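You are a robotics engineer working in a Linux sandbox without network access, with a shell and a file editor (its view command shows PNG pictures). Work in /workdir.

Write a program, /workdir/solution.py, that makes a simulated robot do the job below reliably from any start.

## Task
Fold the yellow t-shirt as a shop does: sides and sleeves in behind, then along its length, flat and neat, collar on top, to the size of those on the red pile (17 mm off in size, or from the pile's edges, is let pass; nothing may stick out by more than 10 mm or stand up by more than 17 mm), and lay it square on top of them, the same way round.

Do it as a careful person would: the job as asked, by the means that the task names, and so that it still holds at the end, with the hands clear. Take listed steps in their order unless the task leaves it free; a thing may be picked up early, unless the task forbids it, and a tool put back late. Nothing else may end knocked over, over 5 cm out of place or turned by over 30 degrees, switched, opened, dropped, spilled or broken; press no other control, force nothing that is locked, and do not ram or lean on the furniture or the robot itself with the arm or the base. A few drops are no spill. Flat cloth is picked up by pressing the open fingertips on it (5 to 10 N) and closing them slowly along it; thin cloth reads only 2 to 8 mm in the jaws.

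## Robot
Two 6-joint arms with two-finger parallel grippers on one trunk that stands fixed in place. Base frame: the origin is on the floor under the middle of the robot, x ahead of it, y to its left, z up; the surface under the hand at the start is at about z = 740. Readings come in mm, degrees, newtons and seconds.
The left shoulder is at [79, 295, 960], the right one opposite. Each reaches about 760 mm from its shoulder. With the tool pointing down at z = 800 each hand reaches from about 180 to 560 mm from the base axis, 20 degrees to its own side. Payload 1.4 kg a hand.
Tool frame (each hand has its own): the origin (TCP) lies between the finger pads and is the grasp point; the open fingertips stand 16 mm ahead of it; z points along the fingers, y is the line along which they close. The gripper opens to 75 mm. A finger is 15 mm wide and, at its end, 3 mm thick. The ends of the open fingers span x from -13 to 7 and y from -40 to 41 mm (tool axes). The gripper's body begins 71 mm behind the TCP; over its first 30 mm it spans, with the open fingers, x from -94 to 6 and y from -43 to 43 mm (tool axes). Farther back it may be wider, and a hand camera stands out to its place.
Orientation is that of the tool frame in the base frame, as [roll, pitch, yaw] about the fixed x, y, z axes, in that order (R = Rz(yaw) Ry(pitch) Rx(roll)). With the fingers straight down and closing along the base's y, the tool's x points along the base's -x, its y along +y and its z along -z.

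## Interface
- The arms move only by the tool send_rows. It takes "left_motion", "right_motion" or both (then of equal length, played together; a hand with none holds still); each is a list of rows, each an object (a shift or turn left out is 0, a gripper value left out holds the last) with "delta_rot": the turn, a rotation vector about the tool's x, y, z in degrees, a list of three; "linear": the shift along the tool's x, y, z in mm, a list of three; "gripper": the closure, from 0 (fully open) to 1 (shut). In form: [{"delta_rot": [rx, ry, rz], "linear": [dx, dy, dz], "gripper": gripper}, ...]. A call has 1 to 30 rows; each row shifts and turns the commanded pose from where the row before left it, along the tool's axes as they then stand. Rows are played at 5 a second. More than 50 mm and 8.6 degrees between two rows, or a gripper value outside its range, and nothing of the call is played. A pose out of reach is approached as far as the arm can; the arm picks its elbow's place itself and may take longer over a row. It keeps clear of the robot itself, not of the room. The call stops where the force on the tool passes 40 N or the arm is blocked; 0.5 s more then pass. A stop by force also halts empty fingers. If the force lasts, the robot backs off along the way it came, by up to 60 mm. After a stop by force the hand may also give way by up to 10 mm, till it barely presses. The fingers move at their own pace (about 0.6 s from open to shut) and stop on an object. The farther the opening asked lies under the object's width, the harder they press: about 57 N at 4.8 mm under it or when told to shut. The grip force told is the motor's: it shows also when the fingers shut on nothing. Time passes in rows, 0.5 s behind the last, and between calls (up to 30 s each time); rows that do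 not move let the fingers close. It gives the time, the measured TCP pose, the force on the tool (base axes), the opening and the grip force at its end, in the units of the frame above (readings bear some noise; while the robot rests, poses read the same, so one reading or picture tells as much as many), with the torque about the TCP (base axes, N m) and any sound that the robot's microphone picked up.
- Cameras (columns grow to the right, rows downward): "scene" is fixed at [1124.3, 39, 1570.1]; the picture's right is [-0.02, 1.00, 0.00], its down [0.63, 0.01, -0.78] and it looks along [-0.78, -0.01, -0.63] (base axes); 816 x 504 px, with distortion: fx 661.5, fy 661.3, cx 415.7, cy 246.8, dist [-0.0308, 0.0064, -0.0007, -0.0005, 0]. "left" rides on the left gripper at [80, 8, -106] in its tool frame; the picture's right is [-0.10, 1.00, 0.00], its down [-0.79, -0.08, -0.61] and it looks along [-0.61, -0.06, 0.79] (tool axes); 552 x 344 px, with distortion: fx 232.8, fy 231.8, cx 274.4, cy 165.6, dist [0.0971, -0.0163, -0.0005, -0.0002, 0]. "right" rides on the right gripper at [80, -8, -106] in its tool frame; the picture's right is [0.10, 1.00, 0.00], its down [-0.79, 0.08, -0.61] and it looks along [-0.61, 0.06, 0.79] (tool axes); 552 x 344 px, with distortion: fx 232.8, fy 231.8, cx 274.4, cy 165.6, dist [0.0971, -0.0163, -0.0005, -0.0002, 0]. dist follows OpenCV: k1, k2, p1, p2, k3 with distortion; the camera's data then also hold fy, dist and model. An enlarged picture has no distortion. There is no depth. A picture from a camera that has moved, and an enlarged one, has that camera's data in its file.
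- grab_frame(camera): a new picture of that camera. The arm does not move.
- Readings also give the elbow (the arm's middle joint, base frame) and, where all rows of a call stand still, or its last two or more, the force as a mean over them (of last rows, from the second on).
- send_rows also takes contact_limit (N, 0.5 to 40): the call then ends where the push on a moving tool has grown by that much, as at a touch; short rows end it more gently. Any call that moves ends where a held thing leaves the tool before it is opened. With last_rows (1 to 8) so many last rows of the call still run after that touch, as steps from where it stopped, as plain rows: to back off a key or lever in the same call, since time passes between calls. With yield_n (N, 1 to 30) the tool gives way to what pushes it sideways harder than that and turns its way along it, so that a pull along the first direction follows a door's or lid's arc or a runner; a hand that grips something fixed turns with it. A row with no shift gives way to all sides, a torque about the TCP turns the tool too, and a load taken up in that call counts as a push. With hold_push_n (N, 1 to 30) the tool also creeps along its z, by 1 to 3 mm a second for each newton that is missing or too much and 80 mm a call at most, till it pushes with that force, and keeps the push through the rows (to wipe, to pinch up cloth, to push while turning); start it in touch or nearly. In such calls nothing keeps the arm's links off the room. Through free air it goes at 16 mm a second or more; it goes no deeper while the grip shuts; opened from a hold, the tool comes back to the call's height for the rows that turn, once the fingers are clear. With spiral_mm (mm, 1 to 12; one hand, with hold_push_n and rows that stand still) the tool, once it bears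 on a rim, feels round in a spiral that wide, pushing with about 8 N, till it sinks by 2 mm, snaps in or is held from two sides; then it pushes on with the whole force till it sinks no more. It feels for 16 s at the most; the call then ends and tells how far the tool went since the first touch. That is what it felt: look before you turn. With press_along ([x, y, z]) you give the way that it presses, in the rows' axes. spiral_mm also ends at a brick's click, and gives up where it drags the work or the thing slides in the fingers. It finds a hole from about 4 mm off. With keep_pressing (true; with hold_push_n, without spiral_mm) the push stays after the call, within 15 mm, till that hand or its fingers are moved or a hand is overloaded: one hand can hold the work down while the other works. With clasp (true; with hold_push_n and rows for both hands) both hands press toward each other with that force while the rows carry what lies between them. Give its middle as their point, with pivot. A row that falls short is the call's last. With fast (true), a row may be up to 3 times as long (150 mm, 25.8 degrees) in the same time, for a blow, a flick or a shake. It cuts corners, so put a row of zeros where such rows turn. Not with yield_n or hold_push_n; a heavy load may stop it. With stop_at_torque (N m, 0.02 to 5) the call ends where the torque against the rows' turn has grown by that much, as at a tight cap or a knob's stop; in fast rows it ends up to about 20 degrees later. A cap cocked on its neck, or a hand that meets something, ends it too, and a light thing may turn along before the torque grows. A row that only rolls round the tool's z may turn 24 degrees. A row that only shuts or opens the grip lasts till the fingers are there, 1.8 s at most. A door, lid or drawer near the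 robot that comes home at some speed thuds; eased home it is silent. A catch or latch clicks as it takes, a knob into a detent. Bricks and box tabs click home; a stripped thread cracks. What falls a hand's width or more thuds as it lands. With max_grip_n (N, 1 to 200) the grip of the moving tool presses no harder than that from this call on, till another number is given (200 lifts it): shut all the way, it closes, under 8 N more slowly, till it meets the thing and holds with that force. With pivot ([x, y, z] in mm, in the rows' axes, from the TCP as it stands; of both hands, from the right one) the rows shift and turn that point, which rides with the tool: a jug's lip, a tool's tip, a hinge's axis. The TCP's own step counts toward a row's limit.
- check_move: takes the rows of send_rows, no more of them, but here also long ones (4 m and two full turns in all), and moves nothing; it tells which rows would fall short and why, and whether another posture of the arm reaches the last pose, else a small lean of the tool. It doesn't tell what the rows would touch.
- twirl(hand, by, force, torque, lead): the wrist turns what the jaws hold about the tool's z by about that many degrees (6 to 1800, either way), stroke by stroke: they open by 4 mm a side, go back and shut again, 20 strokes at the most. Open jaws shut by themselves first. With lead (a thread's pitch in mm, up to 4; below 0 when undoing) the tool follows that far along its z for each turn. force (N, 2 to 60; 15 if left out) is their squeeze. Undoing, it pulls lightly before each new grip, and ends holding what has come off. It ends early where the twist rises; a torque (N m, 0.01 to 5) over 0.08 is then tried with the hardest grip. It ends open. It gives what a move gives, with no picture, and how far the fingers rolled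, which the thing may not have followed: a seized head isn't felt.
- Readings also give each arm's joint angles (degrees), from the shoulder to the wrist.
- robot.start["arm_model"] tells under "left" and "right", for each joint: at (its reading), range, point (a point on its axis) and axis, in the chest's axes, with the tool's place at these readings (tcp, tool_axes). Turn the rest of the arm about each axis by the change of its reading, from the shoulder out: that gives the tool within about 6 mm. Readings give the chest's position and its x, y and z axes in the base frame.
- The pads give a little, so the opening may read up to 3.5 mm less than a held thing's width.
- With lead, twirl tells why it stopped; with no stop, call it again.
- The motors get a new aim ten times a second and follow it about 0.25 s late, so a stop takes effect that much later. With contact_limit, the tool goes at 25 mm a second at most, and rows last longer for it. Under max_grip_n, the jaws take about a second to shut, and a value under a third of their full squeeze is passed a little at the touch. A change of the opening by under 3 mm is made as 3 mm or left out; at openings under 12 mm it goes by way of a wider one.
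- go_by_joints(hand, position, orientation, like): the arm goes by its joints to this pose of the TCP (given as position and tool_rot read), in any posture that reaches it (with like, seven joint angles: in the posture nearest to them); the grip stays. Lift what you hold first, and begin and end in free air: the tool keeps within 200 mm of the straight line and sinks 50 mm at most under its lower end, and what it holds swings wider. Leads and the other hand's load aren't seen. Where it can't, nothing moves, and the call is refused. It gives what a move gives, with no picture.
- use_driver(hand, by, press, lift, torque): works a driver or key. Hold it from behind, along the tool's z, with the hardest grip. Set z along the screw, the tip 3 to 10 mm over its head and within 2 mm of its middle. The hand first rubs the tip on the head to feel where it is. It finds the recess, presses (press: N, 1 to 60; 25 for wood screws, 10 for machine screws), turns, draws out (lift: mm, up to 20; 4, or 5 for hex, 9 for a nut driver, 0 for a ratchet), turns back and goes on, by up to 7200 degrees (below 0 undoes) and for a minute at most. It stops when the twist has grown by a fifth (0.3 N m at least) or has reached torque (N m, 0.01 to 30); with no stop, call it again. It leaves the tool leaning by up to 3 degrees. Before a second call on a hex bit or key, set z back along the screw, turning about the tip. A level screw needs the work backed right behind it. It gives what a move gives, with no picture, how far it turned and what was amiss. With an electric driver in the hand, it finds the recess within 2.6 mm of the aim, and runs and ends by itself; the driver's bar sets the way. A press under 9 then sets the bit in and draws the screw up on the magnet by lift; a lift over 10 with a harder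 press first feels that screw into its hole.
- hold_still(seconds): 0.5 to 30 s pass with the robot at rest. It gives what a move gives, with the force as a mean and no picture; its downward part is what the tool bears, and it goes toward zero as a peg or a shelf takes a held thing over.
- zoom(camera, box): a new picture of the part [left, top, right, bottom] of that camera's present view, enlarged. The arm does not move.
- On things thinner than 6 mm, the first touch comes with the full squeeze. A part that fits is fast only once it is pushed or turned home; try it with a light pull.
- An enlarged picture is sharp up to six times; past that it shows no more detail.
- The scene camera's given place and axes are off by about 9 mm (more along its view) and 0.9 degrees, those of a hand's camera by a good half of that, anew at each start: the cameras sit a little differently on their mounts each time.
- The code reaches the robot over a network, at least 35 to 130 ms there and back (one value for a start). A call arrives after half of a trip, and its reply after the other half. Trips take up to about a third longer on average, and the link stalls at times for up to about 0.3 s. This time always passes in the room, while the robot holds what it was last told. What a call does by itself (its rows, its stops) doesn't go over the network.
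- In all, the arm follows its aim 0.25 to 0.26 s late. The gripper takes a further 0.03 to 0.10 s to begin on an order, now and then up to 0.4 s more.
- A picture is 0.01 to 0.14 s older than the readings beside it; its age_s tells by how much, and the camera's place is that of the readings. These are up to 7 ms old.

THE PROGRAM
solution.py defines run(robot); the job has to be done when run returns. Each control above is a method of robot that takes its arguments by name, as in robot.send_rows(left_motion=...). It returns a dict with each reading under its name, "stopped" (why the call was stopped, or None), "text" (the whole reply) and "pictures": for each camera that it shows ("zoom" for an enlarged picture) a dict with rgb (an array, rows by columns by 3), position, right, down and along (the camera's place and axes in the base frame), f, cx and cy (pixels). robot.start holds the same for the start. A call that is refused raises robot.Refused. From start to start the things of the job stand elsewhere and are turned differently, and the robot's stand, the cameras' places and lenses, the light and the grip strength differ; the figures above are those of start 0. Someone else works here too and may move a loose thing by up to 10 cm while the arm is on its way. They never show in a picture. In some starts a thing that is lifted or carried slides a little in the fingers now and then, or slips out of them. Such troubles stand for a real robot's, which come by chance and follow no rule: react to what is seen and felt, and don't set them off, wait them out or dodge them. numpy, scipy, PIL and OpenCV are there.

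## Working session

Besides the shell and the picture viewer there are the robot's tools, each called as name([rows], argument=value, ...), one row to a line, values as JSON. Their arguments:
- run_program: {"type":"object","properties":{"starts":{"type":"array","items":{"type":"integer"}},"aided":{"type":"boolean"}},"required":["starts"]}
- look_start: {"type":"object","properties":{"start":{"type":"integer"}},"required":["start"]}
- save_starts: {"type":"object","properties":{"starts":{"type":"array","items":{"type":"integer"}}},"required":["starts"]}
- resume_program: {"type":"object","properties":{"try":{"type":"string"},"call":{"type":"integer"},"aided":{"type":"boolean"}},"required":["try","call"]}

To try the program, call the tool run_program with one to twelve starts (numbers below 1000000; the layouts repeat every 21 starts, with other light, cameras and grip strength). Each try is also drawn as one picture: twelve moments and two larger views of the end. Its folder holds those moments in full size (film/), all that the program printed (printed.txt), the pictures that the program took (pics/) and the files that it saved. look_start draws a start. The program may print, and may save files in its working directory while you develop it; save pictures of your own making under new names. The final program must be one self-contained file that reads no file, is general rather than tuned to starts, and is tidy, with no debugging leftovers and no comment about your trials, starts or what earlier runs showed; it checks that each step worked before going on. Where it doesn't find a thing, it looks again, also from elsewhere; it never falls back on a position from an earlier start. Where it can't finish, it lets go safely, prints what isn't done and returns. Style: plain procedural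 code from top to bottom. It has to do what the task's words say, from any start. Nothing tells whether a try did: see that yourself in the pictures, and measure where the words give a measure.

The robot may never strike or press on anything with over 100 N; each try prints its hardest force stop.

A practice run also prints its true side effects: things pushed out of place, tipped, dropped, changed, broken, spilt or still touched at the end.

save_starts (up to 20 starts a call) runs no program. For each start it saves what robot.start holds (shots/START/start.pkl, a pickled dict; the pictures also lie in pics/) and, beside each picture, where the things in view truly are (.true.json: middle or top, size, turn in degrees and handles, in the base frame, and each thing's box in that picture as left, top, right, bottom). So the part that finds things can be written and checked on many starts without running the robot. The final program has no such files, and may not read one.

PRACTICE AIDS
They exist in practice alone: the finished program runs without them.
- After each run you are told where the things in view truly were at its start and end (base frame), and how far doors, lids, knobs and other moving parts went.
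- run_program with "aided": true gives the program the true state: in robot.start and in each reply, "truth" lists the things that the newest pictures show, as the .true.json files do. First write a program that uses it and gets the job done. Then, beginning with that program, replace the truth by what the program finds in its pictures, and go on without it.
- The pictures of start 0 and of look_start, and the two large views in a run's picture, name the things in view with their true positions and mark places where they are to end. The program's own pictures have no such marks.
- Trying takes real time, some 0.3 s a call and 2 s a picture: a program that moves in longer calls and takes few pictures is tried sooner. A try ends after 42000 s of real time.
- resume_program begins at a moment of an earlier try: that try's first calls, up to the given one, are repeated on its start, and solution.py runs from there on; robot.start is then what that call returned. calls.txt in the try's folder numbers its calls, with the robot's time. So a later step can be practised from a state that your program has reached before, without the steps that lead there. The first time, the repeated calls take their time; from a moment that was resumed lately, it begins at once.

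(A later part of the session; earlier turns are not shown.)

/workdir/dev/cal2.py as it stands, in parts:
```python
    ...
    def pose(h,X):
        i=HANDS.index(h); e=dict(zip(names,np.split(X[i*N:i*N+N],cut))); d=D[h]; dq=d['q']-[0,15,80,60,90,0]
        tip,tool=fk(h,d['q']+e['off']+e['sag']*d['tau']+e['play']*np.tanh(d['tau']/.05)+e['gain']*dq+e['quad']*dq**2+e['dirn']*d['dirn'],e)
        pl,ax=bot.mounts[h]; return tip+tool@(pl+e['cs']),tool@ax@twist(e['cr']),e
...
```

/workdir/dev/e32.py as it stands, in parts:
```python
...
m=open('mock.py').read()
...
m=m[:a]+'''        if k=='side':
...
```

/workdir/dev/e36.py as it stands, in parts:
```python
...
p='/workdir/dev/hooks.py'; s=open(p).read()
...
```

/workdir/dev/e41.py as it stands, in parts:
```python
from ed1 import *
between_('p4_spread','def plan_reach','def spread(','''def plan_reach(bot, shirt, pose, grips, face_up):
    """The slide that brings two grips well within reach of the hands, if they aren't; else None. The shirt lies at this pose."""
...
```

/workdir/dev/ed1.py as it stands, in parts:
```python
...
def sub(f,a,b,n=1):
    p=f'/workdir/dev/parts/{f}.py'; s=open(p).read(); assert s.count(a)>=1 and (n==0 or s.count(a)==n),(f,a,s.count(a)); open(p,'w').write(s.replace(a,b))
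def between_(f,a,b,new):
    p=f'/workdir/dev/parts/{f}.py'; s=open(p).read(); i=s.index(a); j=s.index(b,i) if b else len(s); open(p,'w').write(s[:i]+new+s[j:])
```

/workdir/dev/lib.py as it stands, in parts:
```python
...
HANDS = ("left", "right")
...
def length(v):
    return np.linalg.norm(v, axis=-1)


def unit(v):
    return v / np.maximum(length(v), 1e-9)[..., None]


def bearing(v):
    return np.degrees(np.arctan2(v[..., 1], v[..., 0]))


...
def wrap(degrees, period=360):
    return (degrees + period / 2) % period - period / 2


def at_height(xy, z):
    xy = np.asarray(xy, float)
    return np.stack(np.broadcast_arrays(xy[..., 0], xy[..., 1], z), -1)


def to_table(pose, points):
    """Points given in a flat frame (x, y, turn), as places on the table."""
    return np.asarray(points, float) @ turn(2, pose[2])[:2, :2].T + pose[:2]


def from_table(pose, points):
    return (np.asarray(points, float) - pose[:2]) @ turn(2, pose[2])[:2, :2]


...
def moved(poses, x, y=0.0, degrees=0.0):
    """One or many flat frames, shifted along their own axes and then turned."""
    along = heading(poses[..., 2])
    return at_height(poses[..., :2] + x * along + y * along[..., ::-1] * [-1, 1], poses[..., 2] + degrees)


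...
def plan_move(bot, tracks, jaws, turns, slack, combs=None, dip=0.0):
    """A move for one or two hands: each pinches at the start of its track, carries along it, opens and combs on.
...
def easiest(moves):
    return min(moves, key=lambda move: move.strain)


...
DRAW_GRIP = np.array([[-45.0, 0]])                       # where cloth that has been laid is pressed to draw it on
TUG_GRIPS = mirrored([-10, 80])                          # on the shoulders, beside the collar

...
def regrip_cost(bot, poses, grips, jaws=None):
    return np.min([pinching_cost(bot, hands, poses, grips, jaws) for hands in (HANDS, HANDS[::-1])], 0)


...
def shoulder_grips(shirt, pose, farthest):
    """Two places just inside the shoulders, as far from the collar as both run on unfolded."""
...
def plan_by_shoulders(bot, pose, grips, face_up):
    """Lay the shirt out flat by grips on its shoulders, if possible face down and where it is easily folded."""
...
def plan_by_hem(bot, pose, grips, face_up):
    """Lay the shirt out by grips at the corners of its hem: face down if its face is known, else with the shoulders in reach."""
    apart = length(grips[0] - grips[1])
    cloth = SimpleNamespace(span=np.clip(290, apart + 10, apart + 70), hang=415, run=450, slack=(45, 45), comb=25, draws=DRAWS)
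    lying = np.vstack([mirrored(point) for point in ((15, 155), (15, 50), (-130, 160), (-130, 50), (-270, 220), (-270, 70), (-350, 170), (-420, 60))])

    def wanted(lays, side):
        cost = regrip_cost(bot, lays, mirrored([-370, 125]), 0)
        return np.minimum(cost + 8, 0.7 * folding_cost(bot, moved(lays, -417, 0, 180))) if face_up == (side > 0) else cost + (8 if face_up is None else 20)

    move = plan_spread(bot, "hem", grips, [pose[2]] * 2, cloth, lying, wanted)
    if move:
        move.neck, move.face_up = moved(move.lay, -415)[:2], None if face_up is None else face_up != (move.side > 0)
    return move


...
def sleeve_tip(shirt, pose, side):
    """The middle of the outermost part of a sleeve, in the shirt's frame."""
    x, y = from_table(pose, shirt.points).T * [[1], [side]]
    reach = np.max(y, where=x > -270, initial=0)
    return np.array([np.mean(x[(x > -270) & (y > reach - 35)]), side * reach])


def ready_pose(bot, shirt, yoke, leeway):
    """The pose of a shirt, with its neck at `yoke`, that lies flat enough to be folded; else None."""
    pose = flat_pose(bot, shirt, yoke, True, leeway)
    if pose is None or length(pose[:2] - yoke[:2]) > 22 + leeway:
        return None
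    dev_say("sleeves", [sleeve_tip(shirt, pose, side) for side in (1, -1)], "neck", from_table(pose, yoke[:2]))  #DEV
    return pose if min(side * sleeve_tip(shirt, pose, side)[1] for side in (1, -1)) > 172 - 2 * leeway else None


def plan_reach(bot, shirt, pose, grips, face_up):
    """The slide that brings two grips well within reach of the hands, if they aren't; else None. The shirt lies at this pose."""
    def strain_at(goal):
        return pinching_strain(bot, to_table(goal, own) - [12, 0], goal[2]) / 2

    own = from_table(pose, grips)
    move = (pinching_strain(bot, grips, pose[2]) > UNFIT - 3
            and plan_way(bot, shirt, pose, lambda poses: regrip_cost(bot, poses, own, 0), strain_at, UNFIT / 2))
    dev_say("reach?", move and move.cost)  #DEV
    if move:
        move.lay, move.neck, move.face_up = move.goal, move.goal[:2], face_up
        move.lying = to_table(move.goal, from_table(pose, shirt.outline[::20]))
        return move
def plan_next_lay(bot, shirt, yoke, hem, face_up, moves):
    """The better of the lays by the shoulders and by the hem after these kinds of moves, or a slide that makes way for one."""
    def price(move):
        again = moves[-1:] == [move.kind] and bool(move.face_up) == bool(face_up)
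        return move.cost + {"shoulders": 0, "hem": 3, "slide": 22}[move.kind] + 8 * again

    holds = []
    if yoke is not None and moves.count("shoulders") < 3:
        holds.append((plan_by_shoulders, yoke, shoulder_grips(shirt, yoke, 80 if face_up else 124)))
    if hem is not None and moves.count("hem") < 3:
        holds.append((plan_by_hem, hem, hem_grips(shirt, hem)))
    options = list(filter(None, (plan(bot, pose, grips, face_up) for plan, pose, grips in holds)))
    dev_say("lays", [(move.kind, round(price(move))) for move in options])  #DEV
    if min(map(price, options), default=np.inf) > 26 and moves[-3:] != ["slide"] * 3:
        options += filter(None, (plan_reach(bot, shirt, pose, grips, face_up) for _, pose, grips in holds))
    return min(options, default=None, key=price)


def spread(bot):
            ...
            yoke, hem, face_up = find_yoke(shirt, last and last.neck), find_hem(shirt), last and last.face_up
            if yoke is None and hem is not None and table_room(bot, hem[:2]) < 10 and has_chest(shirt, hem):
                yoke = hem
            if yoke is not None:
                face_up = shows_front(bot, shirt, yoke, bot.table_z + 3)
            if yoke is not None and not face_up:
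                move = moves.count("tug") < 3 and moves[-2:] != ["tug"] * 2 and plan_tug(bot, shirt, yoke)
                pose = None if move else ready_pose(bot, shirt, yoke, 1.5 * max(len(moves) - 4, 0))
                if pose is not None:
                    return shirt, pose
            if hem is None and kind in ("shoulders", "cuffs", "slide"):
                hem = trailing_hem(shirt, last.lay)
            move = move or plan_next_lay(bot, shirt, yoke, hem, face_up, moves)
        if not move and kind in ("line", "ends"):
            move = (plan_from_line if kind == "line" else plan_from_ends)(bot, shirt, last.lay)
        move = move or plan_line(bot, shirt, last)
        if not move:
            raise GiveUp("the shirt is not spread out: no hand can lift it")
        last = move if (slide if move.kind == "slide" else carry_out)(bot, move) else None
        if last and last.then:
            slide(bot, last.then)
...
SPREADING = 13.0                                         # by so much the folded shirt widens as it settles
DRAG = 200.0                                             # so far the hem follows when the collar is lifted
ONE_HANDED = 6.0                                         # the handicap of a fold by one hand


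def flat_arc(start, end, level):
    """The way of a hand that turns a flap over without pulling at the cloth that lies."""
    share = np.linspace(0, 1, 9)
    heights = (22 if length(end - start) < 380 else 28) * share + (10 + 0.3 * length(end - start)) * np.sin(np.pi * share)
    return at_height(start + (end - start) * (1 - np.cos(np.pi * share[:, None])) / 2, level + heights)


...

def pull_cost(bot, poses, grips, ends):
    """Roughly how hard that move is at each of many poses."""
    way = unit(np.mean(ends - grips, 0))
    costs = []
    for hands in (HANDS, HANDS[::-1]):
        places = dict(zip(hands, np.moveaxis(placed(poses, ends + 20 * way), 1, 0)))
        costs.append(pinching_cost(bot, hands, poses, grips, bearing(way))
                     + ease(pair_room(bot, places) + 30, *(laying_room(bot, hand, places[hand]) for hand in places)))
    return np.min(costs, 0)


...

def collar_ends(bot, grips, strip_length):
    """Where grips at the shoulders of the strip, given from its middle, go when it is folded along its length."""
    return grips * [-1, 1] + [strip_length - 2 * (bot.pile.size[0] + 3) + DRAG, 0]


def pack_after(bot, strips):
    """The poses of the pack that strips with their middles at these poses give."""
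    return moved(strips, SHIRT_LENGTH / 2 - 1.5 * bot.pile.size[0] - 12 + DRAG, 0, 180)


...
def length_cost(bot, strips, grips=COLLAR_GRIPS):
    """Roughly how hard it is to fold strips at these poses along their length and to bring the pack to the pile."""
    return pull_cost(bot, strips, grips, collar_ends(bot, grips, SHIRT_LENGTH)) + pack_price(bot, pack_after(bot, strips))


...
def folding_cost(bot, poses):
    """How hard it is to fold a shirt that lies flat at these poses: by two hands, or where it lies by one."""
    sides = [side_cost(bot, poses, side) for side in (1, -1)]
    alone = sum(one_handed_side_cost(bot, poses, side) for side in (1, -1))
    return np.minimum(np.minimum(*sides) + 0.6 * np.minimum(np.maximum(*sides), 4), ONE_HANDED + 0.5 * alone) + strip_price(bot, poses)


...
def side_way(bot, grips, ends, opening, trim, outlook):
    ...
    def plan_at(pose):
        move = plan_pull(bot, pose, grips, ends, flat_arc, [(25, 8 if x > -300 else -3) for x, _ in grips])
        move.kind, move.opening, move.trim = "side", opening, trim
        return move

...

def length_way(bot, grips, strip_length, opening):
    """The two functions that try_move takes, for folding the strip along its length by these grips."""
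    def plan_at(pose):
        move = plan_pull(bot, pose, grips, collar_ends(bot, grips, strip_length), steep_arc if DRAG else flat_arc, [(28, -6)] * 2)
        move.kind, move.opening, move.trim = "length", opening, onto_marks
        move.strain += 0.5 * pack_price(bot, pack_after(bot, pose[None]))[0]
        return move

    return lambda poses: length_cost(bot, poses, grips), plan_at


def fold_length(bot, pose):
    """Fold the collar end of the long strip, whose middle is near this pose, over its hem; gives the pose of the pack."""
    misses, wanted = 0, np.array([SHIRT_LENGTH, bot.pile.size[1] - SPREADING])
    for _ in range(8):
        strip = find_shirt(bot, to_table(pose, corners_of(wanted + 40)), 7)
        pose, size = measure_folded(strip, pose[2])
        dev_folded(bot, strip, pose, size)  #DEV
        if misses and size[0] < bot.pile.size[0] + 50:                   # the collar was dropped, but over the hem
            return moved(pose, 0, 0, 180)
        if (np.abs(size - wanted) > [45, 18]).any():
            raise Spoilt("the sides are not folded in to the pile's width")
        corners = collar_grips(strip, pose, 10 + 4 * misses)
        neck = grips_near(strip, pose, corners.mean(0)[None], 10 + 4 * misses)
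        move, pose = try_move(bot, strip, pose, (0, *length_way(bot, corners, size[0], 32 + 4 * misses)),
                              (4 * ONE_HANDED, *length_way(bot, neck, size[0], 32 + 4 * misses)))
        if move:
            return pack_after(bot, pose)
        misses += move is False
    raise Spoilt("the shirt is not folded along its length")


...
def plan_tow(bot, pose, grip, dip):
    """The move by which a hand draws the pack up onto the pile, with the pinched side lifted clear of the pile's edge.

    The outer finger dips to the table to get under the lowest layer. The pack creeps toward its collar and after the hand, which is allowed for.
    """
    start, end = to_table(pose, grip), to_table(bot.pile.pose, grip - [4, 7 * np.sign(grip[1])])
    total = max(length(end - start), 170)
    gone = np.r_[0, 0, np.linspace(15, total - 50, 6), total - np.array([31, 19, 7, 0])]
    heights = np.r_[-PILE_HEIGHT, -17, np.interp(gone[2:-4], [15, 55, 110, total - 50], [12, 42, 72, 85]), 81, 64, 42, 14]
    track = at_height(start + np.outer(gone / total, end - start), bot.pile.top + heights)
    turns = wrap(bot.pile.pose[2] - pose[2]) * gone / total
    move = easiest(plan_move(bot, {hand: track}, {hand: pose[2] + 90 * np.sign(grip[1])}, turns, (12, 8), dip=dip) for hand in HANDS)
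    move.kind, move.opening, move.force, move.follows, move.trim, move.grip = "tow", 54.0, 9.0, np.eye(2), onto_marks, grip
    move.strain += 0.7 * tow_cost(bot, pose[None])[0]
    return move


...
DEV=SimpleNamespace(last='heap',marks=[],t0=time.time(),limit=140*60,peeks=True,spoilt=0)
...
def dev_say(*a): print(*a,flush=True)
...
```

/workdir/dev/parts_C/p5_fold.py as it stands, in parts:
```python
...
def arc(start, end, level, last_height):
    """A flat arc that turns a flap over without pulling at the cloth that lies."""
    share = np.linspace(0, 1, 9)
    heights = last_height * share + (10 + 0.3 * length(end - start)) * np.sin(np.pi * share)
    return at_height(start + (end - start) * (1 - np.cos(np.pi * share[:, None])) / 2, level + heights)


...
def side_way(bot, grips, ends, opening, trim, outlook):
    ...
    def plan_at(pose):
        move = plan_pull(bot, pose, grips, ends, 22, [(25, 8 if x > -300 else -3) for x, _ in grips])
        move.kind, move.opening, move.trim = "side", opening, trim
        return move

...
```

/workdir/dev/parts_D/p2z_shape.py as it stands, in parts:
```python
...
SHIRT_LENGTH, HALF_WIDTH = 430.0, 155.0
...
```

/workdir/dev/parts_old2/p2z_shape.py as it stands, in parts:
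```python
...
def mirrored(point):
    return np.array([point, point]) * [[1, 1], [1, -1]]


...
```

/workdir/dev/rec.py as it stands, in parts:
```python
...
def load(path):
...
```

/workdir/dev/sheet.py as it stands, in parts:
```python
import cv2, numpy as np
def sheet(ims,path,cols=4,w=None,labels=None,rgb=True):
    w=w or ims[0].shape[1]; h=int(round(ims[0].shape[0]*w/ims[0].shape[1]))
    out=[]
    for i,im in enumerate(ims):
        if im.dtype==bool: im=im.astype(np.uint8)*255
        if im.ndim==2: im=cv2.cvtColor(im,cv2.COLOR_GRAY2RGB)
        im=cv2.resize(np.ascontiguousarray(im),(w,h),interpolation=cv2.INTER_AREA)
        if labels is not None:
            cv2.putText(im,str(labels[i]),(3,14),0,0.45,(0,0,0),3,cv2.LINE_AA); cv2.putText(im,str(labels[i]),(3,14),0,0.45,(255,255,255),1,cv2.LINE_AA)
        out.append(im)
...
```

```bash
cd /workdir/dev; cat > nudges.py <<'E'
import glob,re,sys
F=lambda l:[float(x) for x in re.findall(r'-?\d+\.\d*',l)]
for run in sys.argv[1:]:
  for d in sorted(glob.glob(f'/workdir/runs/{run}_start*'),key=lambda d:int(d.split('start')[-1])):
    on=None; cur=None
    for l in open(d+'/printed.txt'):
        if l.startswith('nudge'): nd=F(l)
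        if l.startswith('MOVE'): cur=None
        if l.startswith('MOVE nudge'): cur=[nd,re.search(r'lean \[\s*([\d.]+)',l).group(1)]
        if cur and l.startswith(('   got','   missed','   laid','   lost')): cur.append(re.search(r' w([\d.]+)',l).group(1))
        if l.startswith('ON PILE'):
            v=F(l)
            if cur:
                n=cur[0]; print(run[1:],d.split('start')[-1],f'g({n[0]:.0f},{n[1]:.0f}) p({n[2]:.0f},{n[3]:.0f}) w',*cur[2:],f'd({v[0]-on[0]:.0f},{v[1]-on[1]:.0f},{v[2]-on[2]:.0f}) ds({v[3]-on[3]:.0f},{v[4]-on[4]:.0f}) off {on[5]:.0f}>{v[5]:.0f}'); cur=None
            on=v
E
python3 nudges.py 030 031 032
```

```text
30 23 g(39,86) p(0,10) w 6.5 3.8 d(5,3,3) ds(2,3) off 13>4
30 24 g(-12,92) p(16,10) w 0.0 d(-0,-2,-1) ds(-2,-4) off 21>21
30 24 g(-10,90) p(14,12) w 2.5 2.5 d(3,4,0) ds(3,8) off 21>18
30 24 g(-55,83) p(12,12) w 6.9 3.2 d(2,3,-6) ds(3,0) off 18>4
30 25 g(-55,85) p(0,12) w 4.7 4.7 d(-1,6,-6) ds(-0,-1) off 14>12
30 25 g(36,83) p(-8,8) w 3.2 2.9 d(2,0,1) ds(5,1) off 12>10
30 25 g(-12,83) p(-26,18) w 6.1 3.6 d(-8,9,8) ds(-8,6) off 41>16
30 25 g(-9,87) p(-4,12) w 6.8 4.0 d(-1,8,5) ds(-3,8) off 16>12
30 25 g(-53,87) p(6,8) w 5.0 4.7 d(-1,2,-2) ds(2,-1) off 12>6
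30 25 g(-7,92) p(4,6) w 4.0 4.0 d(4,5,-0) ds(-2,6) off 9>4
30 25 g(-89,73) p(4,8) w 2.5 2.5 d(-4,6,-5) ds(6,1) off 8>8
30 27 g(40,84) p(-6,26) w 4.5 4.5 d(6,19,8) ds(1,-3) off 34>6
30 28 g(-58,85) p(16,18) w 4.4 4.1 d(1,7,-6) ds(2,4) off 23>10
30 28 g(41,-88) p(-4,-6) w 4.8 4.6 d(1,-1,-1) ds(4,-3) off 10>6
30 28 g(41,87) p(-16,14) w 4.8 4.4 d(-1,6,5) ds(1,2) off 24>7
30 31 g(34,93) p(8,8) w 3.4 3.4 d(7,3,0) ds(-0,-0) off 12>9
30 31 g(-95,76) p(-2,8) w 6.8 6.5 d(-7,5,-1) ds(4,1) off 9>4
30 31 g(38,89) p(-8,20) w 6.5 4.1 d(4,13,7) ds(4,4) off 26>6
30 31 g(-97,79) p(4,8) w 7.1 6.8 d(-1,4,-2) ds(2,2) off 8>6
30 42 g(42,-94) p(-20,-16) w 6.6 3.3 d(7,-13,-7) ds(-8,11) off 26>14
30 42 g(-61,96) p(0,12) w 0.0 d(-1,1,1) ds(2,-2) off 14>14
30 42 g(-57,97) p(2,12) w 4.4 4.2 d(-2,5,-1) ds(-0,-1) off 14>6
30 42 g(-61,91) p(4,6) w 3.5 3.5 d(-1,7,-2) ds(-1,4) off 9>5
30 43 g(-54,91) p(4,6) w 5.6 3.4 d(-1,2,-1) ds(-1,-4) off 8>6
30 43 g(-12,90) p(4,4) w 6.5 3.7 d(2,2,1) ds(0,-2) off 7>8
30 47 g(-11,89) p(18,8) w 0.0 d(-1,-0,-1) ds(-4,1) off 20>18
30 47 g(36,90) p(18,4) w 1.8 1.8 d(9,3,0) ds(5,-3) off 18>16
30 47 g(-98,69) p(6,16) w 6.0 4.7 d(-6,7,-6) ds(2,0) off 16>6
30 54 g(-57,90) p(-8,12) w 4.5 2.5 d(-4,8,-1) ds(-1,7) off 14>7
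30 54 g(32,91) p(-2,6) w 3.8 3.5 d(-2,1,1) ds(-2,1) off 7>4
31 44 g(-56,90) p(-14,6) w 5.4 4.1 d(-9,8,2) ds(0,-1) off 15>3
31 46 g(-102,66) p(-28,-8) w 1.9 1.9 d(-9,0,4) ds(7,0) off 32>15
31 46 g(-105,77) p(-14,0) w 2.1 2.1 d(2,2,-1) ds(-1,-1) off 15>19
31 46 g(-106,78) p(-18,-4) w 3.2 3.0 d(-1,2,0) ds(2,3) off 19>17
31 48 g(-110,-77) p(-10,2) w 8.0 7.2 d(-10,-11,-2) ds(6,11) off 10>9
31 49 g(41,90) p(-12,10) w 5.9 2.0 d(-1,2,2) ds(-6,0) off 16>10
31 49 g(34,87) p(-8,6) w 6.2 5.9 d(-2,3,2) ds(1,-4) off 10>6
31 50 g(42,91) p(-8,12) w 2.0 2.0 d(-1,7,4) ds(-0,-2) off 19>4
31 53 g(-106,75) p(-10,2) w 7.2 6.2 d(-15,7,5) ds(0,-6) off 15>18
31 53 g(-58,96) p(10,10) w 5.9 3.1 d(-0,3,-2) ds(0,-2) off 19>16
31 57 g(35,86) p(4,8) w 6.3 3.9 d(6,6,1) ds(4,-1) off 11>3
31 59 g(32,80) p(-10,20) w 2.9 2.9 d(-0,9,6) ds(8,8) off 28>11
31 59 g(-48,86) p(-2,10) w 5.9 2.0 d(1,1,2) ds(1,4) off 11>13
31 59 g(-48,88) p(2,10) w 2.9 2.8 d(0,4,-2) ds(-4,4) off 13>5
31 59 g(-104,-3) p(-4,8) w 2.9 2.9 d(-2,2,-4) ds(-5,-0) off 9>5
32 45 g(40,78) p(12,0) w 4.4 4.4 d(5,2,-0) ds(-0,-3) off 13>8
32 45 g(39,78) p(8,-2) w 4.1 4.1 d(2,-1,-1) ds(8,2) off 8>6
32 82 g(-12,84) p(16,6) w 0.0 d(-4,0,1) ds(-7,-2) off 18>23
32 82 g(-10,82) p(18,6) w 1.9 1.8 d(5,1,-0) ds(4,1) off 23>17
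32 82 g(-13,83) p(10,4) w 3.3 2.1 d(0,-0,-0) ds(-6,-1) off 17>16
32 82 g(-12,82) p(10,4) w 2.2 2.2 d(1,1,-0) ds(1,2) off 16>14
32 82 g(-13,83) p(10,4) w 2.1 2.1 d(0,0,-1) ds(-4,1) off 14>12
32 82 g(41,-83) p(-2,-8) w 3.3 3.2 d(-3,-4,-2) ds(4,5) off 12>12
32 97 g(-15,94) p(-30,2) w 0.0 d(0,0,-0) ds(2,0) off 32>33
```

```bash
cd /workdir/dev; cat > lays.py <<'E'
import glob,re,sys,numpy as np
rows=[]
for run in sys.argv[1:]:
  for d in sorted(glob.glob(f'/workdir/runs/{run}_start*'),key=lambda d:int(d.split('start')[-1])):
    M=[]
    for l in open(d+'/printed.txt'):
        if l.startswith('MOVE'):
            P=[np.array(x.split(),float) for x in re.findall(r'(?:left|right) \[([^\]]*)\]->',l)]
            M.append((l.split()[1],np.linalg.norm(P[0]-P[1]) if len(P)==2 else 0,float(l.split()[5]),int(d.split('start')[-1])))
        if l.startswith('SPOILT'): M.append(('X',0,0,0))
    M=[m for m in M if m[0] not in('slide','tug')]
    for a,b,c,e in zip(M,M[1:],M[2:],M[3:]+[('?',)]): rows.append((b[0],a[0],b[1],b[2],c[0],e[0],b[3]))
for prev in('ends','cuffs','shoulders','hem','X'):
    R=sorted(r for r in rows if r[0]=='hem' and r[1]==prev); print(prev,'->hem',' '.join(f'{r[2]:.0f}:{r[4][:2]}{r[5][:2]}' for r in R))
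for L in range(21):
    c=[r[3] for r in rows if r[0]=='shoulders' and r[6]%21==L]; h=[r[3] for r in rows if r[0]=='hem' and r[6]%21==L]
    if c: print(L,'sh',' '.join(f'{x:.0f}' for x in c),'| hem',' '.join(f'{x:.0f}' for x in h))
E
python3 lays.py 030 031 032; grep -n "def find_hem" -A22 parts/p2z_shape.py;  grep -n "def hem_between" -A8 parts/p2z_shape.py
```

```text
ends ->hem 204:lien 211:shli 212:shsi 220:shX 221:shhe 222:shsi 223:lili 224:shli 235:hesh 241:shhe 244:shhe 248:lili 255:li? 255:hesh 256:lili 266:heli 269:lien 274:hehe 274:sh? 274:lien 274:heli 278:shhe 279:Xsh 280:sisi 280:shhe 282:shhe 283:shhe 284:shhe 285:shhe 287:shhe 287:shsi 288:shhe 290:shhe 290:shhe 290:shli 295:Xsh
cuffs ->hem 237:lien 269:shhe 270:shhe 274:shhe 275:shhe 278:shsi 282:shhe 285:shhe 289:shhe 289:shsh 289:shhe
shoulders ->hem 212:shsi 220:sisi 221:shhe 232:sh? 235:shsi 241:sisi 243:shsi 246:shhe 252:sisi 253:heli 254:lien 256:shsi 257:shsi 257:shsi 258:lish 259:shsi 262:sisi 263:sisi 263:siX 263:lili 264:sisi 267:sisi 273:sisi 273:sisi 273:siX 273:hesi 276:hesi 276:sisi 276:shli 277:sisi 281:shhe 282:sisi 284:sisi 286:heli 287:sisi 287:hesi 287:sisi 288:he? 289:sisi 290:shhe
hem ->hem 245:lien 268:li? 276:siX 281:shhe 281:shsi 284:sisi 287:heli 288:lien 289:lien 291:sisi 293:lien 295:li? 300:heli
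X ->hem 299:shhe 301:lien 303:hehe
0 sh 3 7 3 6 7 5 | hem 9 5 10 10 7 10 5 5 7 6 6 35
1 sh 3 11 10 | hem 10 5 15
2 sh 6 5 5 3 11 11 | hem 10 9 10 10 5 11
3 sh 7 11 4 11 | hem 17 14 8 13 16 12
4 sh 10 9 4 14 18 9 9 | hem 11 7 12 7 12
5 sh 4 4 10 | hem 6 6 6
6 sh 8 7 8 9 8 7 | hem 11 8 12
7 sh 3 6 3 10 5 | hem 9 5 10 6 5 9
8 sh 8 8 8 | hem 11 8 7 17 11 10 13 11
10 sh 6 3 4 8 6 6 | hem 10 6 10 5 5 7 10 10
11 sh 4 6 5 4 | hem 14 10 6 10 6
12 sh 4 11 11 11 3 | hem 5 6 5 5 9 6 6 9 9
13 sh 4 4 6 4 4 4 10 4 | hem 6 6 8 6 10 10 6 8
14 sh 28 55 60 | hem 13 20 24 24 21
15 sh 8 | hem 7
16 sh 27 23 22 22 31 | hem 20 25 36 37 25 21
17 sh 14 12 18 50 26 | hem 18 30 19 19 19
19 sh 11 25 12 14 4 10 | hem 11 10 6 7
96:def find_hem(shirt):
97-    """The shirt's pose by its hem with both sides, or else with one; None if the outline shows neither."""
98-    pose, share = match_rim(shirt, HEM_RIM)
99-    dev_say("hem? %.2f" % share, pose)  #DEV
100-    if share > 0.7:
101-        return pose
102-    pose, share = max((match_rim(shirt, (RIM_X < -425) | ((RIM_X < -300) & (side * RIM_Y > 0))) for side in (1, -1)),
103-                      key=lambda match: match[1])
104-    dev_say("hem, one side? %.2f" % share, pose)  #DEV
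105-    return pose if share > 0.83 else None
106-
107-
108-def hem_between(left, right):
109-    """The pose of a shirt with the corners of its hem at these places; None if they are too near or too far apart for that."""
110-    if 190 < length(right - left) < 340:
111-        return moved(np.r_[(left + right) / 2, bearing(right - left) + 90], SHIRT_LENGTH)
112-
113-
114-def trailing_hem(shirt, lay):
115-    """The pose of a shirt that was laid with its collar ahead, by the two corners that trailed; None if there are no such."""
116-    (x, y), blunt = from_table(lay, shirt.outline).T, 100 * cloth_around(shirt, 40)
117-    corners = [np.argmin(x - 0.6 * side * y + blunt) for side in (1, -1)]
118-    return hem_between(*shirt.outline[corners]) if x[corners].max() < -200 else None
108:def hem_between(left, right):
109-    """The pose of a shirt with the corners of its hem at these places; None if they are too near or too far apart for that."""
110-    if 190 < length(right - left) < 340:
111-        return moved(np.r_[(left + right) / 2, bearing(right - left) + 90], SHIRT_LENGTH)
112-
113-
114-def trailing_hem(shirt, lay):
115-    """The pose of a shirt that was laid with its collar ahead, by the two corners that trailed; None if there are no such."""
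116-    (x, y), blunt = from_table(lay, shirt.outline).T, 100 * cloth_around(shirt, 40)
```

```bash
cd /workdir/dev; grep -n "2 \* (bot.pile.size\[0\]\|2 \* bot.pile.size\[0\]\|SPREADING =" parts_B/p5_fold.py; for r in 030 031 032; do grep -h -A1 "^VERDICT" /workdir/runs/${r}_start*/printed.txt | grep -v '^--' | paste - - | sed 's/  */ /g; s/VERDICT //; s/corners \[[^]]*\] out/out/' | cut -c1-170; done; ./py - <<'E'
from dbg import *
L=load('/workdir/runs/032_start45')
k=[e[2] for e in L if e[1]=='note:look' and e[2]['what']=='pats'][-1]
for t in k['truth']:
    if 'tee' in t['name'] or 'shirt' in t['name']: print({a:b for a,b in t.items() if a!='box'})
E
grep -n "def find_pile" -B2 -A26 parts/p2z_shape.py; grep -n "def measure_folded" -A22 parts/p2z_shape.py;  grep -n "def whole_thickness" -A12 parts/p2z_shape.py
```

```text
55:    return grips * [-1, 1] + [strip_length - 2 * (bot.pile.size[0] - 3), 0]
size [0.6 9.1] out 4.8 red 0	 true corners [-107.9 -91.8 78.9 -82.3 89.6 99.2 -109.2 89.2] neck [97.3 -7.6] top 38.0
size [10.1 7.5] out 9.3 red 0	DONE
size [-10.7 2.5] out 13.1 red 0	 true corners [-106.9 -81.6 59.5 -100.4 91.6 90.5 -88.6 99.4] neck [72.2 58.3] top 44.0
size [ 4. 23.6] out 14.4 red 0	 true corners [-113. -77. 83. -97. 75.4 108. -99.3 102. ] neck [91.4 23.6] top 34.0
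size [5.6 3.6] out 5.6 red 0	 true corners [-108.6 -103.5 85.8 -82.6 93.8 89.2 -108.9 80.8] neck [98.8 -7.2] top 33.0
size [17.9 7.4] out 14.3 red 0	SPOILT it is not of the pile's size cloth sticks out
size [1.9 8.3] out 7.8 red 0	DONE
size [ 1.8 23.7] out 11.5 red 0	 true corners [-110.8 -97.1 81.6 -98.7 93.1 79.9 -100.7 92.1] neck [102.4 -2.8] top 43.0
size [ 4.2 20.2] out 3.8 red 0	 true corners [-115.2 -86.1 69.4 -100.4 74.4 111.5 -107.7 100.3] neck [99.1 22.1] top 34.0
size [19.9 15.7] out 8.3 red 0	 true corners [-128.2 -69. 79. -66.5 95.5 108.2 -105.3 116.5] neck [108.9 36.3] top 33.0
size [-5.5 6.2] out 5.7 red 0	DONE
size [-2. 11.9] out 5.1 red 0	 true corners [ 77.1 -88.7 90.6 84.1 -113.2 95.3 -120.3 -86.9] neck [91.1 -3.5] top 39.0
size [6.6 1.2] out 4.5 red 0	 true corners [-126.2 -82.3 69.4 -84.3 101. 88.8 -109.1 95.4] neck [90.1 -1.7] top 34.0
size [-2.7 16.4] out 4.3 red 0	SPOILT it is not of the pile's size
size [-2.2 14.1] out 6.6 red 0	 true corners [ 79.1 -87.3 105.9 89.8 -99.4 94.6 -115.2 -81.1] neck [92.2 -4.8] top 44.0
size [ 5.8 29.8] out 14.9 red 0	 true corners [ 57.5 -125.2 81.2 96.9 -95.2 94.1 -124.9 -90.6] neck [ 88.7 -46.7] top 36.0
size [-1.9 20.8] out 8.9 red 0	SPOILT it is not of the pile's size
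size [ 9. 19.5] out 11.3 red 0	 true corners [ -98.2 -110. 80.8 -78.6 62.9 93.6 -96. 108.2] neck [113.7 -10.6] top 38.0
size [16.8 23.5] out 18.3 red 0	SPOILT it is not of the pile's size it is not square on the pile cloth sticks out cloth stands up
size [-0.8 12. ] out 4.1 red 0	DONE
size [-5.3 -3. ] out 7.6 red 0	SPOILT marginal it is not of the pile's size (-2.7)
size [-0.1 4.4] out 7.2 red 0	 true corners [ 68. -98.4 64.1 99.9 -107.2 95.5 -120.5 -86.8] neck [ 76.9 -26.1] top 32.0
{'name': 'yellow t-shirt', 'centre': [254.0, -486.0, 794.0], 'corners': [[129.0, -502.0, 786.0], [277.0, -617.0, 783.0], [392.0, -490.0, 783.0], [239.0, -364.0, 796.0]], 'top_z': 814.0, 'own_corners': [[348.0, -535.0, 791.0], [317.0, -548.0, 796.0], [236.0, -528.0, 792.0], [257.0, -457.0, 791.0]], 'lies_open': 0.26, 'neck': [340.0, -556.0, 792.0]}
{'name': 'folded red t-shirt', 'centre': [268.0, -499.0, 771.0], 'size': [189.0, 229.0, 21.0], 'yaw': -131.0, 'tilt': 0, 'foot_top_z': [761.0, 782.0]}
{'name': 'folded red t-shirt', 'centre': [272.0, -495.0, 750.0], 'size': [189.0, 229.0, 21.0], 'yaw': -133.0, 'tilt': 0, 'foot_top_z': [738.0, 762.0]}
178-
179-
180:def find_pile(bot):
181-    """Find the top shirt of the red pile: its pose, with x toward its collar, and its size."""
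182-    near = bot.pile and to_table(bot.pile.pose, corners_of(bot.pile.size + 40))
183-    pile = whole_thickness(bot, find_patch(bot, 2, bot.table_z + 33, near, "red pile"), 2, bot.table_z + PILE_HEIGHT / 2)
184-    centre, size, angle = cv2.minAreaRect(pile.outline.astype(np.float32))
185-    angle = max(angle + 90 * (size[1] > size[0]) + np.array([0, 180]), key=lambda angle: seams_ahead(bot, pile, np.r_[centre, angle]))
186-    pose, size = measure_folded(pile, wrap(angle))
187-    sizes = (bot.pile.sizes if bot.pile else []) + [size]
188-    bot.pile = SimpleNamespace(pose=pose, sizes=sizes, size=np.median(sizes, 0), top=bot.table_z + PILE_HEIGHT)
189-    dev_pile(bot)  #DEV
190-
191-
192-def find_shirt(bot, near=None, height=3):
193-    shirt = find_patch(bot, 1, bot.table_z + height, near, "yellow shirt")
194-    dev_look(bot, shirt, height)  #DEV
195-    return shirt
196-
197-
198-def close_up(bot, grid):
199-    """The brightness of a grid of points in space, from an enlarged picture by the hand that sees them best."""
200-    samples = grid[::14, ::15].reshape(-1, 3)
201-    postures = {hand: np.vstack([joints_now(bot, hand), bot.lookouts[hand]]) for hand in HANDS}
202-    quality = {hand: sight_quality(bot, hand, postures[hand], samples).min(1) + 0.15 * (np.arange(len(postures[hand])) == 0)
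203-               for hand in HANDS}
204-    hand = max(HANDS, key=lambda hand: quality[hand].max())
205-    if quality[hand].argmax() > 0:
206-        travel(bot, {hand: postures[hand][quality[hand].argmax()]})
145:def measure_folded(shape, angle):
146-    """A folded shirt with its collar toward about this bearing: the pose of its middle, and its length and width."""
147-    pose, clear = np.r_[shape.points.mean(0), angle], off_platform(shape.outline) > 8
148-    for _ in range(4):
149-        x, y = from_table(pose, shape.outline).T
150-        facing = wrap(outward(shape.outline, 4) - pose[2])
151-        along = clear & (x > x.min() + 25) & (x < x.max() - 45)
152-        left, right = along & (np.abs(facing - 90) < 40), along & (np.abs(facing + 90) < 40)
153-        bottom = clear & (np.abs(facing) > 140) & (x < x.min() + 45)
154-        if min(left.sum(), right.sum(), bottom.sum()) < 5:
155-            raise Spoilt("the folded shirt has no clear edges")
156-        slopes = [np.polyfit(x[side], y[side], 1)[0] for side in (left, right)]
157-        low, high = np.array([np.median(x[bottom]), np.median(y[right])]), np.array([x.max(), np.median(y[left])])
158-        pose = moved(pose, *(low + high) / 2, np.degrees(np.arctan(np.mean(slopes))))
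159-    return pose, high - low
160-
161-
162-def whole_thickness(bot, seen, colour, level):
163-    """The shape of a folded shirt that lies on a level, with all that its views show at any height of it."""
164-    shape = shape_of(np.any([seen.patch] + [colour_map(bot, seen.views, colour, level + z) for z in (1, 23)], 0))
165-    shape.views = [view for view in seen.views if view.camera in HANDS]
166-    return shape
167-
162:def whole_thickness(bot, seen, colour, level):
163-    """The shape of a folded shirt that lies on a level, with all that its views show at any height of it."""
164-    shape = shape_of(np.any([seen.patch] + [colour_map(bot, seen.views, colour, level + z) for z in (1, 23)], 0))
165-    shape.views = [view for view in seen.views if view.camera in HANDS]
166-    return shape
167-
168-
169-def seams_ahead(bot, pile, pose):
170-    """How much of dark seams, as at a neckline, the top of the pile shows in the front half of a pose."""
171-    grid = at_height(to_table(pose, np.moveaxis(np.mgrid[5:80, -65:66], 0, -1)), bot.table_z + PILE_HEIGHT).astype(np.float32)
172-    seams = [0.0]
173-    for view in pile.views:
174-        red = cv2.erode(seen_at(bot, view, view.masks, grid)[..., 2], disk(12)) > 127
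```

```bash
cd /workdir/dev; cat > t_tow2.py <<'E'
from dbg import *
import glob,re
F=lambda l:[float(x) for x in re.findall(r'-?\d+\.\d*',l)]
R=[]
for run in ('029','030','031','032'):
  for d in sorted(glob.glob(f'/workdir/runs/{run}_start*')):
    cur=None
    for l in open(d+'/printed.txt'):
        if l.startswith('PILE'): pile=np.array(F(l)[:3])
        if l.startswith('FOLDED'): pre=np.array(F(l)[:5])
        if l.startswith('MOVE'): cur=None
        if l.startswith('MOVE tow'): v=F(l); cur=dict(pre=pre,a=np.array(v[2:4]),b=np.array(v[5:7]),jaws=v[8:10],lean=v[10:12])
        if cur and l.startswith('   got'): cur['a']=cur['a']+F(l)[:2]
        if cur and l.startswith('   trimmed'): pass
        if cur and l.startswith('ON PILE'):
            v=F(l); p=cur['pre']; c=from_table(pile,p[:2]); g=from_table(p[:3],cur['a']); e=from_table(pile,cur['b']); h=wrap(p[2]-pile[2])
            way=bearing(e-from_table(pile,cur['a']))+90
            # grip in the pack as it ends
            ge=from_table(np.r_[v[0],v[1],v[2]],e)
            R.append([int(run),int(d.split('start')[-1]),c[0],c[1],h,g[0],g[1],way,wrap(cur['jaws'][0]-p[2]-90,180),wrap(cur['jaws'][1]-pile[2]-90,180),p[3],v[0],v[1],v[2],*(ge-g)]); cur=None
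R=np.array(R); R=R[np.abs(R[:,13])<20]
print('run start cx cy head gx gy way jaw0 jaw1 len | x y turn | slipx slipy'); print(np.round(R).astype(int))
for cols in ([4],[5],[7],[4,7],[4,5,7],[4,5,7,8],[4,5,7,8,9],[4,5,7,8,9,10]):
    A=np.c_[np.ones(len(R)),R[:,cols]]; w=np.linalg.lstsq(A,R[:,13],rcond=None)[0]; print(cols,np.array2string(w,precision=2),'sd %.1f'%np.sqrt(((A@w-R[:,13])**2).sum()/(len(R)-len(w))))
E
./py t_tow2.py
```

```text
run start cx cy head gx gy way jaw0 jaw1 len | x y turn | slipx slipy
[[ 29  21 140 267  -4 -52 -76 -27   0  -3 220 -11   1   6  -9  -4]
 [ 29  22  91 265   3 -32 -80 -22   0  -3 218 -16   4   5  -7  -8]
 [ 29  29 195 269 -11 -61 -80 -33   0   2 217 -19   7   9  -4  -5]
 [ 29  32  78 247  -3 -37 -76 -17   0   2 229 -12  -2  10  -7   1]
 [ 29  32  95 247  -8 -43 -85 -20   0   1 230  -5  -1   8 -14   6]
 [ 29  39 363 294  -2 -79 -73 -51   0   5 204  -8  10  11 -29   2]
 [ 29  51 289 314   6 -72 -82 -45   0   8 208 -22  -2   8  -4   6]
 [ 30  23 156 237  -5 -51 -80 -32   0  -7 225  -9  -6  -3  12   4]
 [ 30  24 156 255   2 -40 -80 -33   0  -6 232  -6 -10   6  -3  15]
 [ 30  25 157 241   1 -36 -77 -35   0   3 210   3  -8   0  -9  12]
 [ 30  25 162 247  -2 -48 -79 -33   0   2 227   8 -22  -9  -1  16]
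 [ 30  27 259 250   1 -74 -85 -46   0   2 229  -6 -21  -6  13  16]
 [ 30  28 203 276  -2 -45 -79 -37   0  -4 229  -3  -4   9 -12  12]
 [ 30  28 143 266  -2 -30 -79 -29   0  -4 230   4  -9  -7  -2   5]
 [ 30  31 239 266  -5 -61 -86 -41   0  -5 219  -4  -8   2  -3   5]
 [ 30  31 252 266  -1 -63 -82 -43   0  -4 224  -4 -15  -5  11   9]
 [ 30  42 165 253  -3 -48 -79 -32   0   2 246  -2   4  10 -12   2]
 [ 30  42 148 267  -3 -30 -79 -29   0  -3 207  -2  -1   0  -7  -1]
 [ 30  43 140 255   1 -38 -87 -30   0  -2 230  -4  -6   1   0   8]
 [ 30  47 161 273   1 -49 -80 -31   0  -3 228  -7  -7   6  -2  10]
 [ 30  54 187 306   0 -38 -84 -33   0   5 226   6 -13  -1 -14  11]
 [ 31  44 156 267  -3 -39 -82 -30   0   2 220   9  -9  -3 -12   3]
 [ 31  46 134 253  -4 -31 -92 -28   0   0 215  18  -9  -7 -14   5]
 [ 31  48 160 255  -1 -40 -83 -33   0  -1 211   7   2   2 -16   1]
 [ 31  49  85 261  -4 -20 -85 -19   0  -5 218   1  -4  -6  -3  -2]
 [ 31  50 162 234  -8 -43 -80 -32   0   2 239   3 -11  -4   0   6]
 [ 31  53  33 259  -7 -20 -87  -5   0   1 234   3 -11  -2   0  10]
 [ 31  57  54 289  -1 -18 -72 -10   0  -2 220  -9  -6  -1   9   1]
 [ 31  59 111 257 -10 -20 -81 -23   0   6 208   2 -18  -5 -12  15]
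 [ 32  45 117 263  -1 -30 -74 -26   0  -4 216  -8  -3   3  -7   9]
 [ 32  64 146 256  -2 -43 -81 -30   0   0 246  -7   4   7  -2   8]
 [ 32  82 106 258   2 -24 -74 -25   0   5 213 -10   1   5  -7   6]
 [ 32  97 136 264   2 -30 -88 -30   0   2 223  14  -8 -10  -7   9]]
[4] [1.34 0.09] sd 6.2
[5] [-3.95 -0.12] sd 5.9
[7] [-0.7  -0.06] sd 6.2
[4, 7] [-0.4   0.05 -0.05] sd 6.3
[4, 5, 7] [ 0.73  0.28 -0.33  0.43] sd 5.7
[4, 5, 7, 8] [ 0.73  0.28 -0.33  0.43 -0.  ] sd 5.8
[4, 5, 7, 8, 9] [ 0.9   0.29 -0.33  0.43 -0.    0.09] sd 5.9
[4, 5, 7, 8, 9, 10] [ 6.75  0.29 -0.34  0.45  0.    0.08 -0.03] sd 6.0
```

```bash
cd /workdir/dev; cat ed1.py; cat > e42.py <<'E'
from ed1 import *
sub('p5_fold','''DRAG = 200.0                                             # so far the hem follows when the collar is lifted
''','')
between_('p5_fold','def flat_arc','def pull_cost','''def arc(start, end, level, drop):
    """The way of a hand that turns a flap over without pulling at the cloth that lies; it ends this far above the level."""
    share = np.linspace(0, 1, 9)
    heights = drop * share + (10 + 0.3 * length(end - start)) * np.sin(np.pi * share)
    return at_height(start + (end - start) * (1 - np.cos(np.pi * share[:, None])) / 2, level + heights)


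def plan_pull(bot, pose, grips, ends, drop, combs):
    """The move that pinches at one or two grips and turns the cloth over in an arc to these ends, all in the frame of a pose.

    Each of `combs` tells how far the opened fingers go on and up, to lay the flap's edge flat.
    """
    starts, ends = to_table(pose, grips), to_table(pose, ends)
    way = unit((ends - starts).mean(0))
    tracks = [arc(start, end, bot.table_z, drop) for start, end in zip(starts, ends)]
    move = easiest(plan_move(bot, dict(zip(hands, tracks)), dict.fromkeys(hands, bearing(way)), np.zeros(len(tracks[0])), (30, 25),
                             {hand: np.r_[on * way, up] for hand, (on, up) in zip(hands, combs)}) for hands in (HANDS, HANDS[::-1]))
    move.follows = np.eye(2) - 2 * np.outer(way, way)
    return move


''')
sub('p5_fold','def collar_ends(bot, grips, strip_length):','def collar_ends(bot, grips):')
sub('p5_fold','[strip_length - 2 * (bot.pile.size[0] + 3) + DRAG, 0]','[SHIRT_LENGTH - 2 * (bot.pile.size[0] - 1), 0]')
sub('p5_fold','1.5 * bot.pile.size[0] - 12 + DRAG','1.5 * bot.pile.size[0] - 12')
sub('p5_fold','collar_ends(bot, grips, SHIRT_LENGTH))','collar_ends(bot, grips))')
sub('p5_fold','ends, flat_arc, [(25','ends, 22, [(25')
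sub('p5_fold','def length_way(bot, grips, strip_length, opening):','def length_way(bot, grips, opening):')
sub('p5_fold','collar_ends(bot, grips, strip_length), steep_arc if DRAG else flat_arc, ','collar_ends(bot, grips), 28, ')
sub('p5_fold','length_way(bot, corners, size[0], ','length_way(bot, corners, ')
sub('p5_fold','length_way(bot, neck, size[0], ','length_way(bot, neck, ')
sub('p6_pile','grip - [4, 7 * np.sign','grip - [1, 7 * np.sign')
sub('p6_pile','The pack creeps toward its collar and after the hand, which is allowed for.','The pack creeps after the hand, which is allowed for.')
# sleeves
sub('p4_spread','''    dev_say("sleeves", [sleeve_tip(shirt, pose, side) for side in (1, -1)], "neck", from_table(pose, yoke[:2]))  #DEV
    return pose if min(side * sleeve_tip(shirt, pose, side)[1] for side in (1, -1)) > 172 - 2 * leeway else None
''','''    dev_say("sleeves", [sleeve_tip(shirt, pose, side) for side in (1, -1)], "neck", from_table(pose, yoke[:2]))  #DEV
    return pose if sleeves_reach(shirt, pose) > 172 - 2 * leeway else None


def plan_sleeves(bot, shirt, yoke, pose, times):
    """One more lay by the shoulders, of which there were so many, if a sleeve of the flat shirt lies doubled and that is easy; else None.

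    A doubled sleeve swings out when the shirt is folded along its length.
    """
    if sleeves_reach(shirt, pose) < 214 - 5 * times and times < 4:
        grips = shoulder_grips(shirt, yoke, WIDEST_GRIP)
        move = length(grips[0] - grips[1]) > 240 and plan_by_shoulders(bot, yoke, grips, False)
        dev_say("sleeves again?", length(grips[0] - grips[1]), move and move.cost)  #DEV
        if move and move.cost < 17:
            return move
''')
sub('p4_spread','''def ready_pose(''','''def sleeves_reach(shirt, pose):
    """How far from the shirt's axis the shorter of its sleeves ends."""
    return min(side * sleeve_tip(shirt, pose, side)[1] for side in (1, -1))


def ready_pose(''')
sub('p4_spread','80 if face_up else 124','80 if face_up else WIDEST_GRIP')
sub('p4_spread','''TUG_GRIPS = ''','''WIDEST_GRIP = 124                                        # from the collar, along the shoulder
TUG_GRIPS = ''')
sub('p4_spread','''                if pose is not None:
                    return shirt, pose
''','''                if pose is not None:
                    move = plan_sleeves(bot, shirt, yoke, pose, moves.count("shoulders"))
                    if not move:
                        return shirt, pose
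''')
sub('p4_spread','''        cost = regrip_cost(bot, lays, mirrored([-370, 125]), 0)
        return np.minimum(cost + 8, 0.7 * folding_cost(bot, moved(lays, -417, 0, 180))) if face_up == (side > 0) else cost + (8 if face_up is None else 20)
''','''        if face_up != (side > 0):
            return regrip_cost(bot, lays, mirrored([-370, 125]), 0) + (8 if face_up is None else 20)
        folding = folding_cost(bot, moved(lays, -417, 0, 180))
        return np.minimum(regrip_cost(bot, lays, mirrored([-360, 155]), 0) + 0.1 * np.minimum(folding, 20), 0.7 * folding + 6)
''')
sub('p4_spread','''face down if its face is known, else with the shoulders in reach."""''','''face down if its face is known, and with the shoulders in reach."""''')
sub('p4_spread','''if hem is not None and moves.count("hem") < 3:''','''if hem is not None and moves.count("hem") < 3 and [kind for kind in moves if kind not in ("slide", "tug")][-2:] != ["hem"] * 2:''')
sub('p2z_shape','size=np.median(sizes, 0), top','size=(np.median(sizes, 0) + USUAL_PACK) / 2, top')
E
python3 e42.py; sed -n 1,40p parts/p2z_shape.py | grep -n "^[A-Z_]* = " ; grep -n "PILE_HEIGHT =" parts/*.py; cat t_hardn.py | head -50
```

```text
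import re
def sub(f,a,b,n=1):
    p=f'/workdir/dev/parts/{f}.py'; s=open(p).read(); assert s.count(a)>=1 and (n==0 or s.count(a)==n),(f,a,s.count(a)); open(p,'w').write(s.replace(a,b))
def between_(f,a,b,new):
    p=f'/workdir/dev/parts/{f}.py'; s=open(p).read(); i=s.index(a); j=s.index(b,i) if b else len(s); open(p,'w').write(s[:i]+new+s[j:])
3:PILE_HEIGHT = 42.0
6:HALF_SHIRT = np.array([[-16.0, 0], [-12, 30], [0, 53], [-38, 134], [-72, 190], [-109, 243], [-189, 201], [-173, 157],
9:SHIRT_CORNERS = np.vstack([HALF_SHIRT, HALF_SHIRT[-2::-1] * [1, -1]])
10:SHIRT_RIM = np.vstack([between(a, b, length(b - a) / 7) for a, b in zip(SHIRT_CORNERS, SHIRT_CORNERS[1:])])
12:LYING = np.vstack([mirrored(point) for point in (*HALF_SHIRT[[2, 3, 5, 8]], (-230, 205), (-330, HALF_WIDTH), (-SHIRT_LENGTH, 50),
14:TOP_RIM = RIM_X > -200
15:YOKE_RIM = RIM_X > -50
16:HEM_RIM = RIM_X < -270
17:BODY_RIM = (RIM_X < -235) | (RIM_X > -22)
18:CUFF_RIM = (SHIRT_RIM @ [-0.47, 0.88] > 238) & TOP_RIM
parts/p2z_shape.py:3:PILE_HEIGHT = 42.0
"""t_hardn.py run start:n,n ... : what spread() does now at recorded looks; draws the planned move."""
import os; os.environ['OPENBLAS_NUM_THREADS']='1'
from dbg import *
import lib,io,contextlib,re,inspect
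from t_feas import blob
from show import draw
from multiprocessing import Pool
def one(a):
    run,s,n=a; r=f'/workdir/runs/{run}_start{s}'
    L=[e for e in load(r) if e[1] in('note:look','note:move')]; lays=[np.array(m.split(),float) for m in re.findall(r'MOVE (?:line|ends|cuffs|shoulders|hem) strain \S+ cost \S+ \[([^]]*)\]',open(r+'/printed.txt').read())]; j=-1; kind=None
    for e in L:
        if e[1]=='note:move' and e[2]['kind'] in('line','ends','cuffs','shoulders','hem'): j+=1; kind=e[2]['kind']
        if e[1]=='note:look' and e[0]==n: k=e[2]; break
    lay=lays[j]; bot=SimpleNamespace(**k['bot'],reply={'time_s':0}); S=blob(k['outline']); y=[t for t in k['truth'] if 'yellow' in t['name']][0]; own=np.array(y['own_corners'])[:,:2]
    v=np.array(y['neck'][:2])-own[2:].mean(0); b=own[3]-own[2]; up=bool(v[0]*b[1]-v[1]*b[0]>0)
    last=SimpleNamespace(kind=kind,lay=lay,neck={'shoulders':moved(lay,50)[:2],'hem':moved(lay,-415)[:2]}.get(kind),face_up=up if kind=='shoulders' else None)
    src=inspect.getsource(lib.spread).replace('find_shirt(bot, None, 8), None, []','S, LAST, [LAST.kind]'); src=re.sub(r'last = move if .*','return move',src)
    G=dict(vars(lib),S=S,LAST=last,shows_front=lambda *a:up); exec(src,G); t=time.process_time(); buf=io.StringIO()
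    with contextlib.redirect_stdout(buf): m=G['spread'](bot)
    l=[l for l in looks(f'{run}_start{s}') if l[3]['n']==n][0]; c=np.array([400.,np.clip(k['outline'][:,1].mean(),-380,380)]); l[3]['marks']=[]; im=draw(*l,900,2.3,c); px=lambda p: top_px(np.asarray(p),c,900,2.3)
    for h in HANDS: cv2.circle(im,tuple(px(bot.arms[h].root).tolist()),int(662/2.3),(255,255,255),1)
    if isinstance(m,tuple): return f'{s}#{n} READY',buf.getvalue(),im
    for mm in (m,m.then):
        for h,p in (mm.paths.items() if mm else ()):
            T=tip_pose(bot.arms[h],p)[0]; col=(0,0,255) if h=='left' else (255,0,0); cv2.polylines(im,[px(T[:,:2]).astype(np.int32)],False,col,2); cv2.circle(im,tuple(px(T[0,:2]).tolist()),6,col,-1)
    for p in m.lying: cv2.circle(im,tuple(px(p).tolist()),2,(0,0,0),-1)
    return f"{s}#{n} {kind} {'U' if up else 'D'} -> {m.kind} c{getattr(m,'cost',0):.0f} s{m.strain:.0f} {time.process_time()-t:.0f}s",buf.getvalue(),im
if __name__=='__main__':
    jobs=[(sys.argv[1],a.split(':')[0],int(n)) for a in sys.argv[2:] for n in a.split(':')[1].split(',')]
    with Pool(2) as p: R=p.map(one,jobs,1)
    for a,b,_ in R: print(a); print('    '+' | '.join(re.sub(r'\s+',' ',x)[:70] for x in b.splitlines()))
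    sheet([r[2] for r in R],'/workdir/view/a.png',5,labels=[r[0] for r in R])
```

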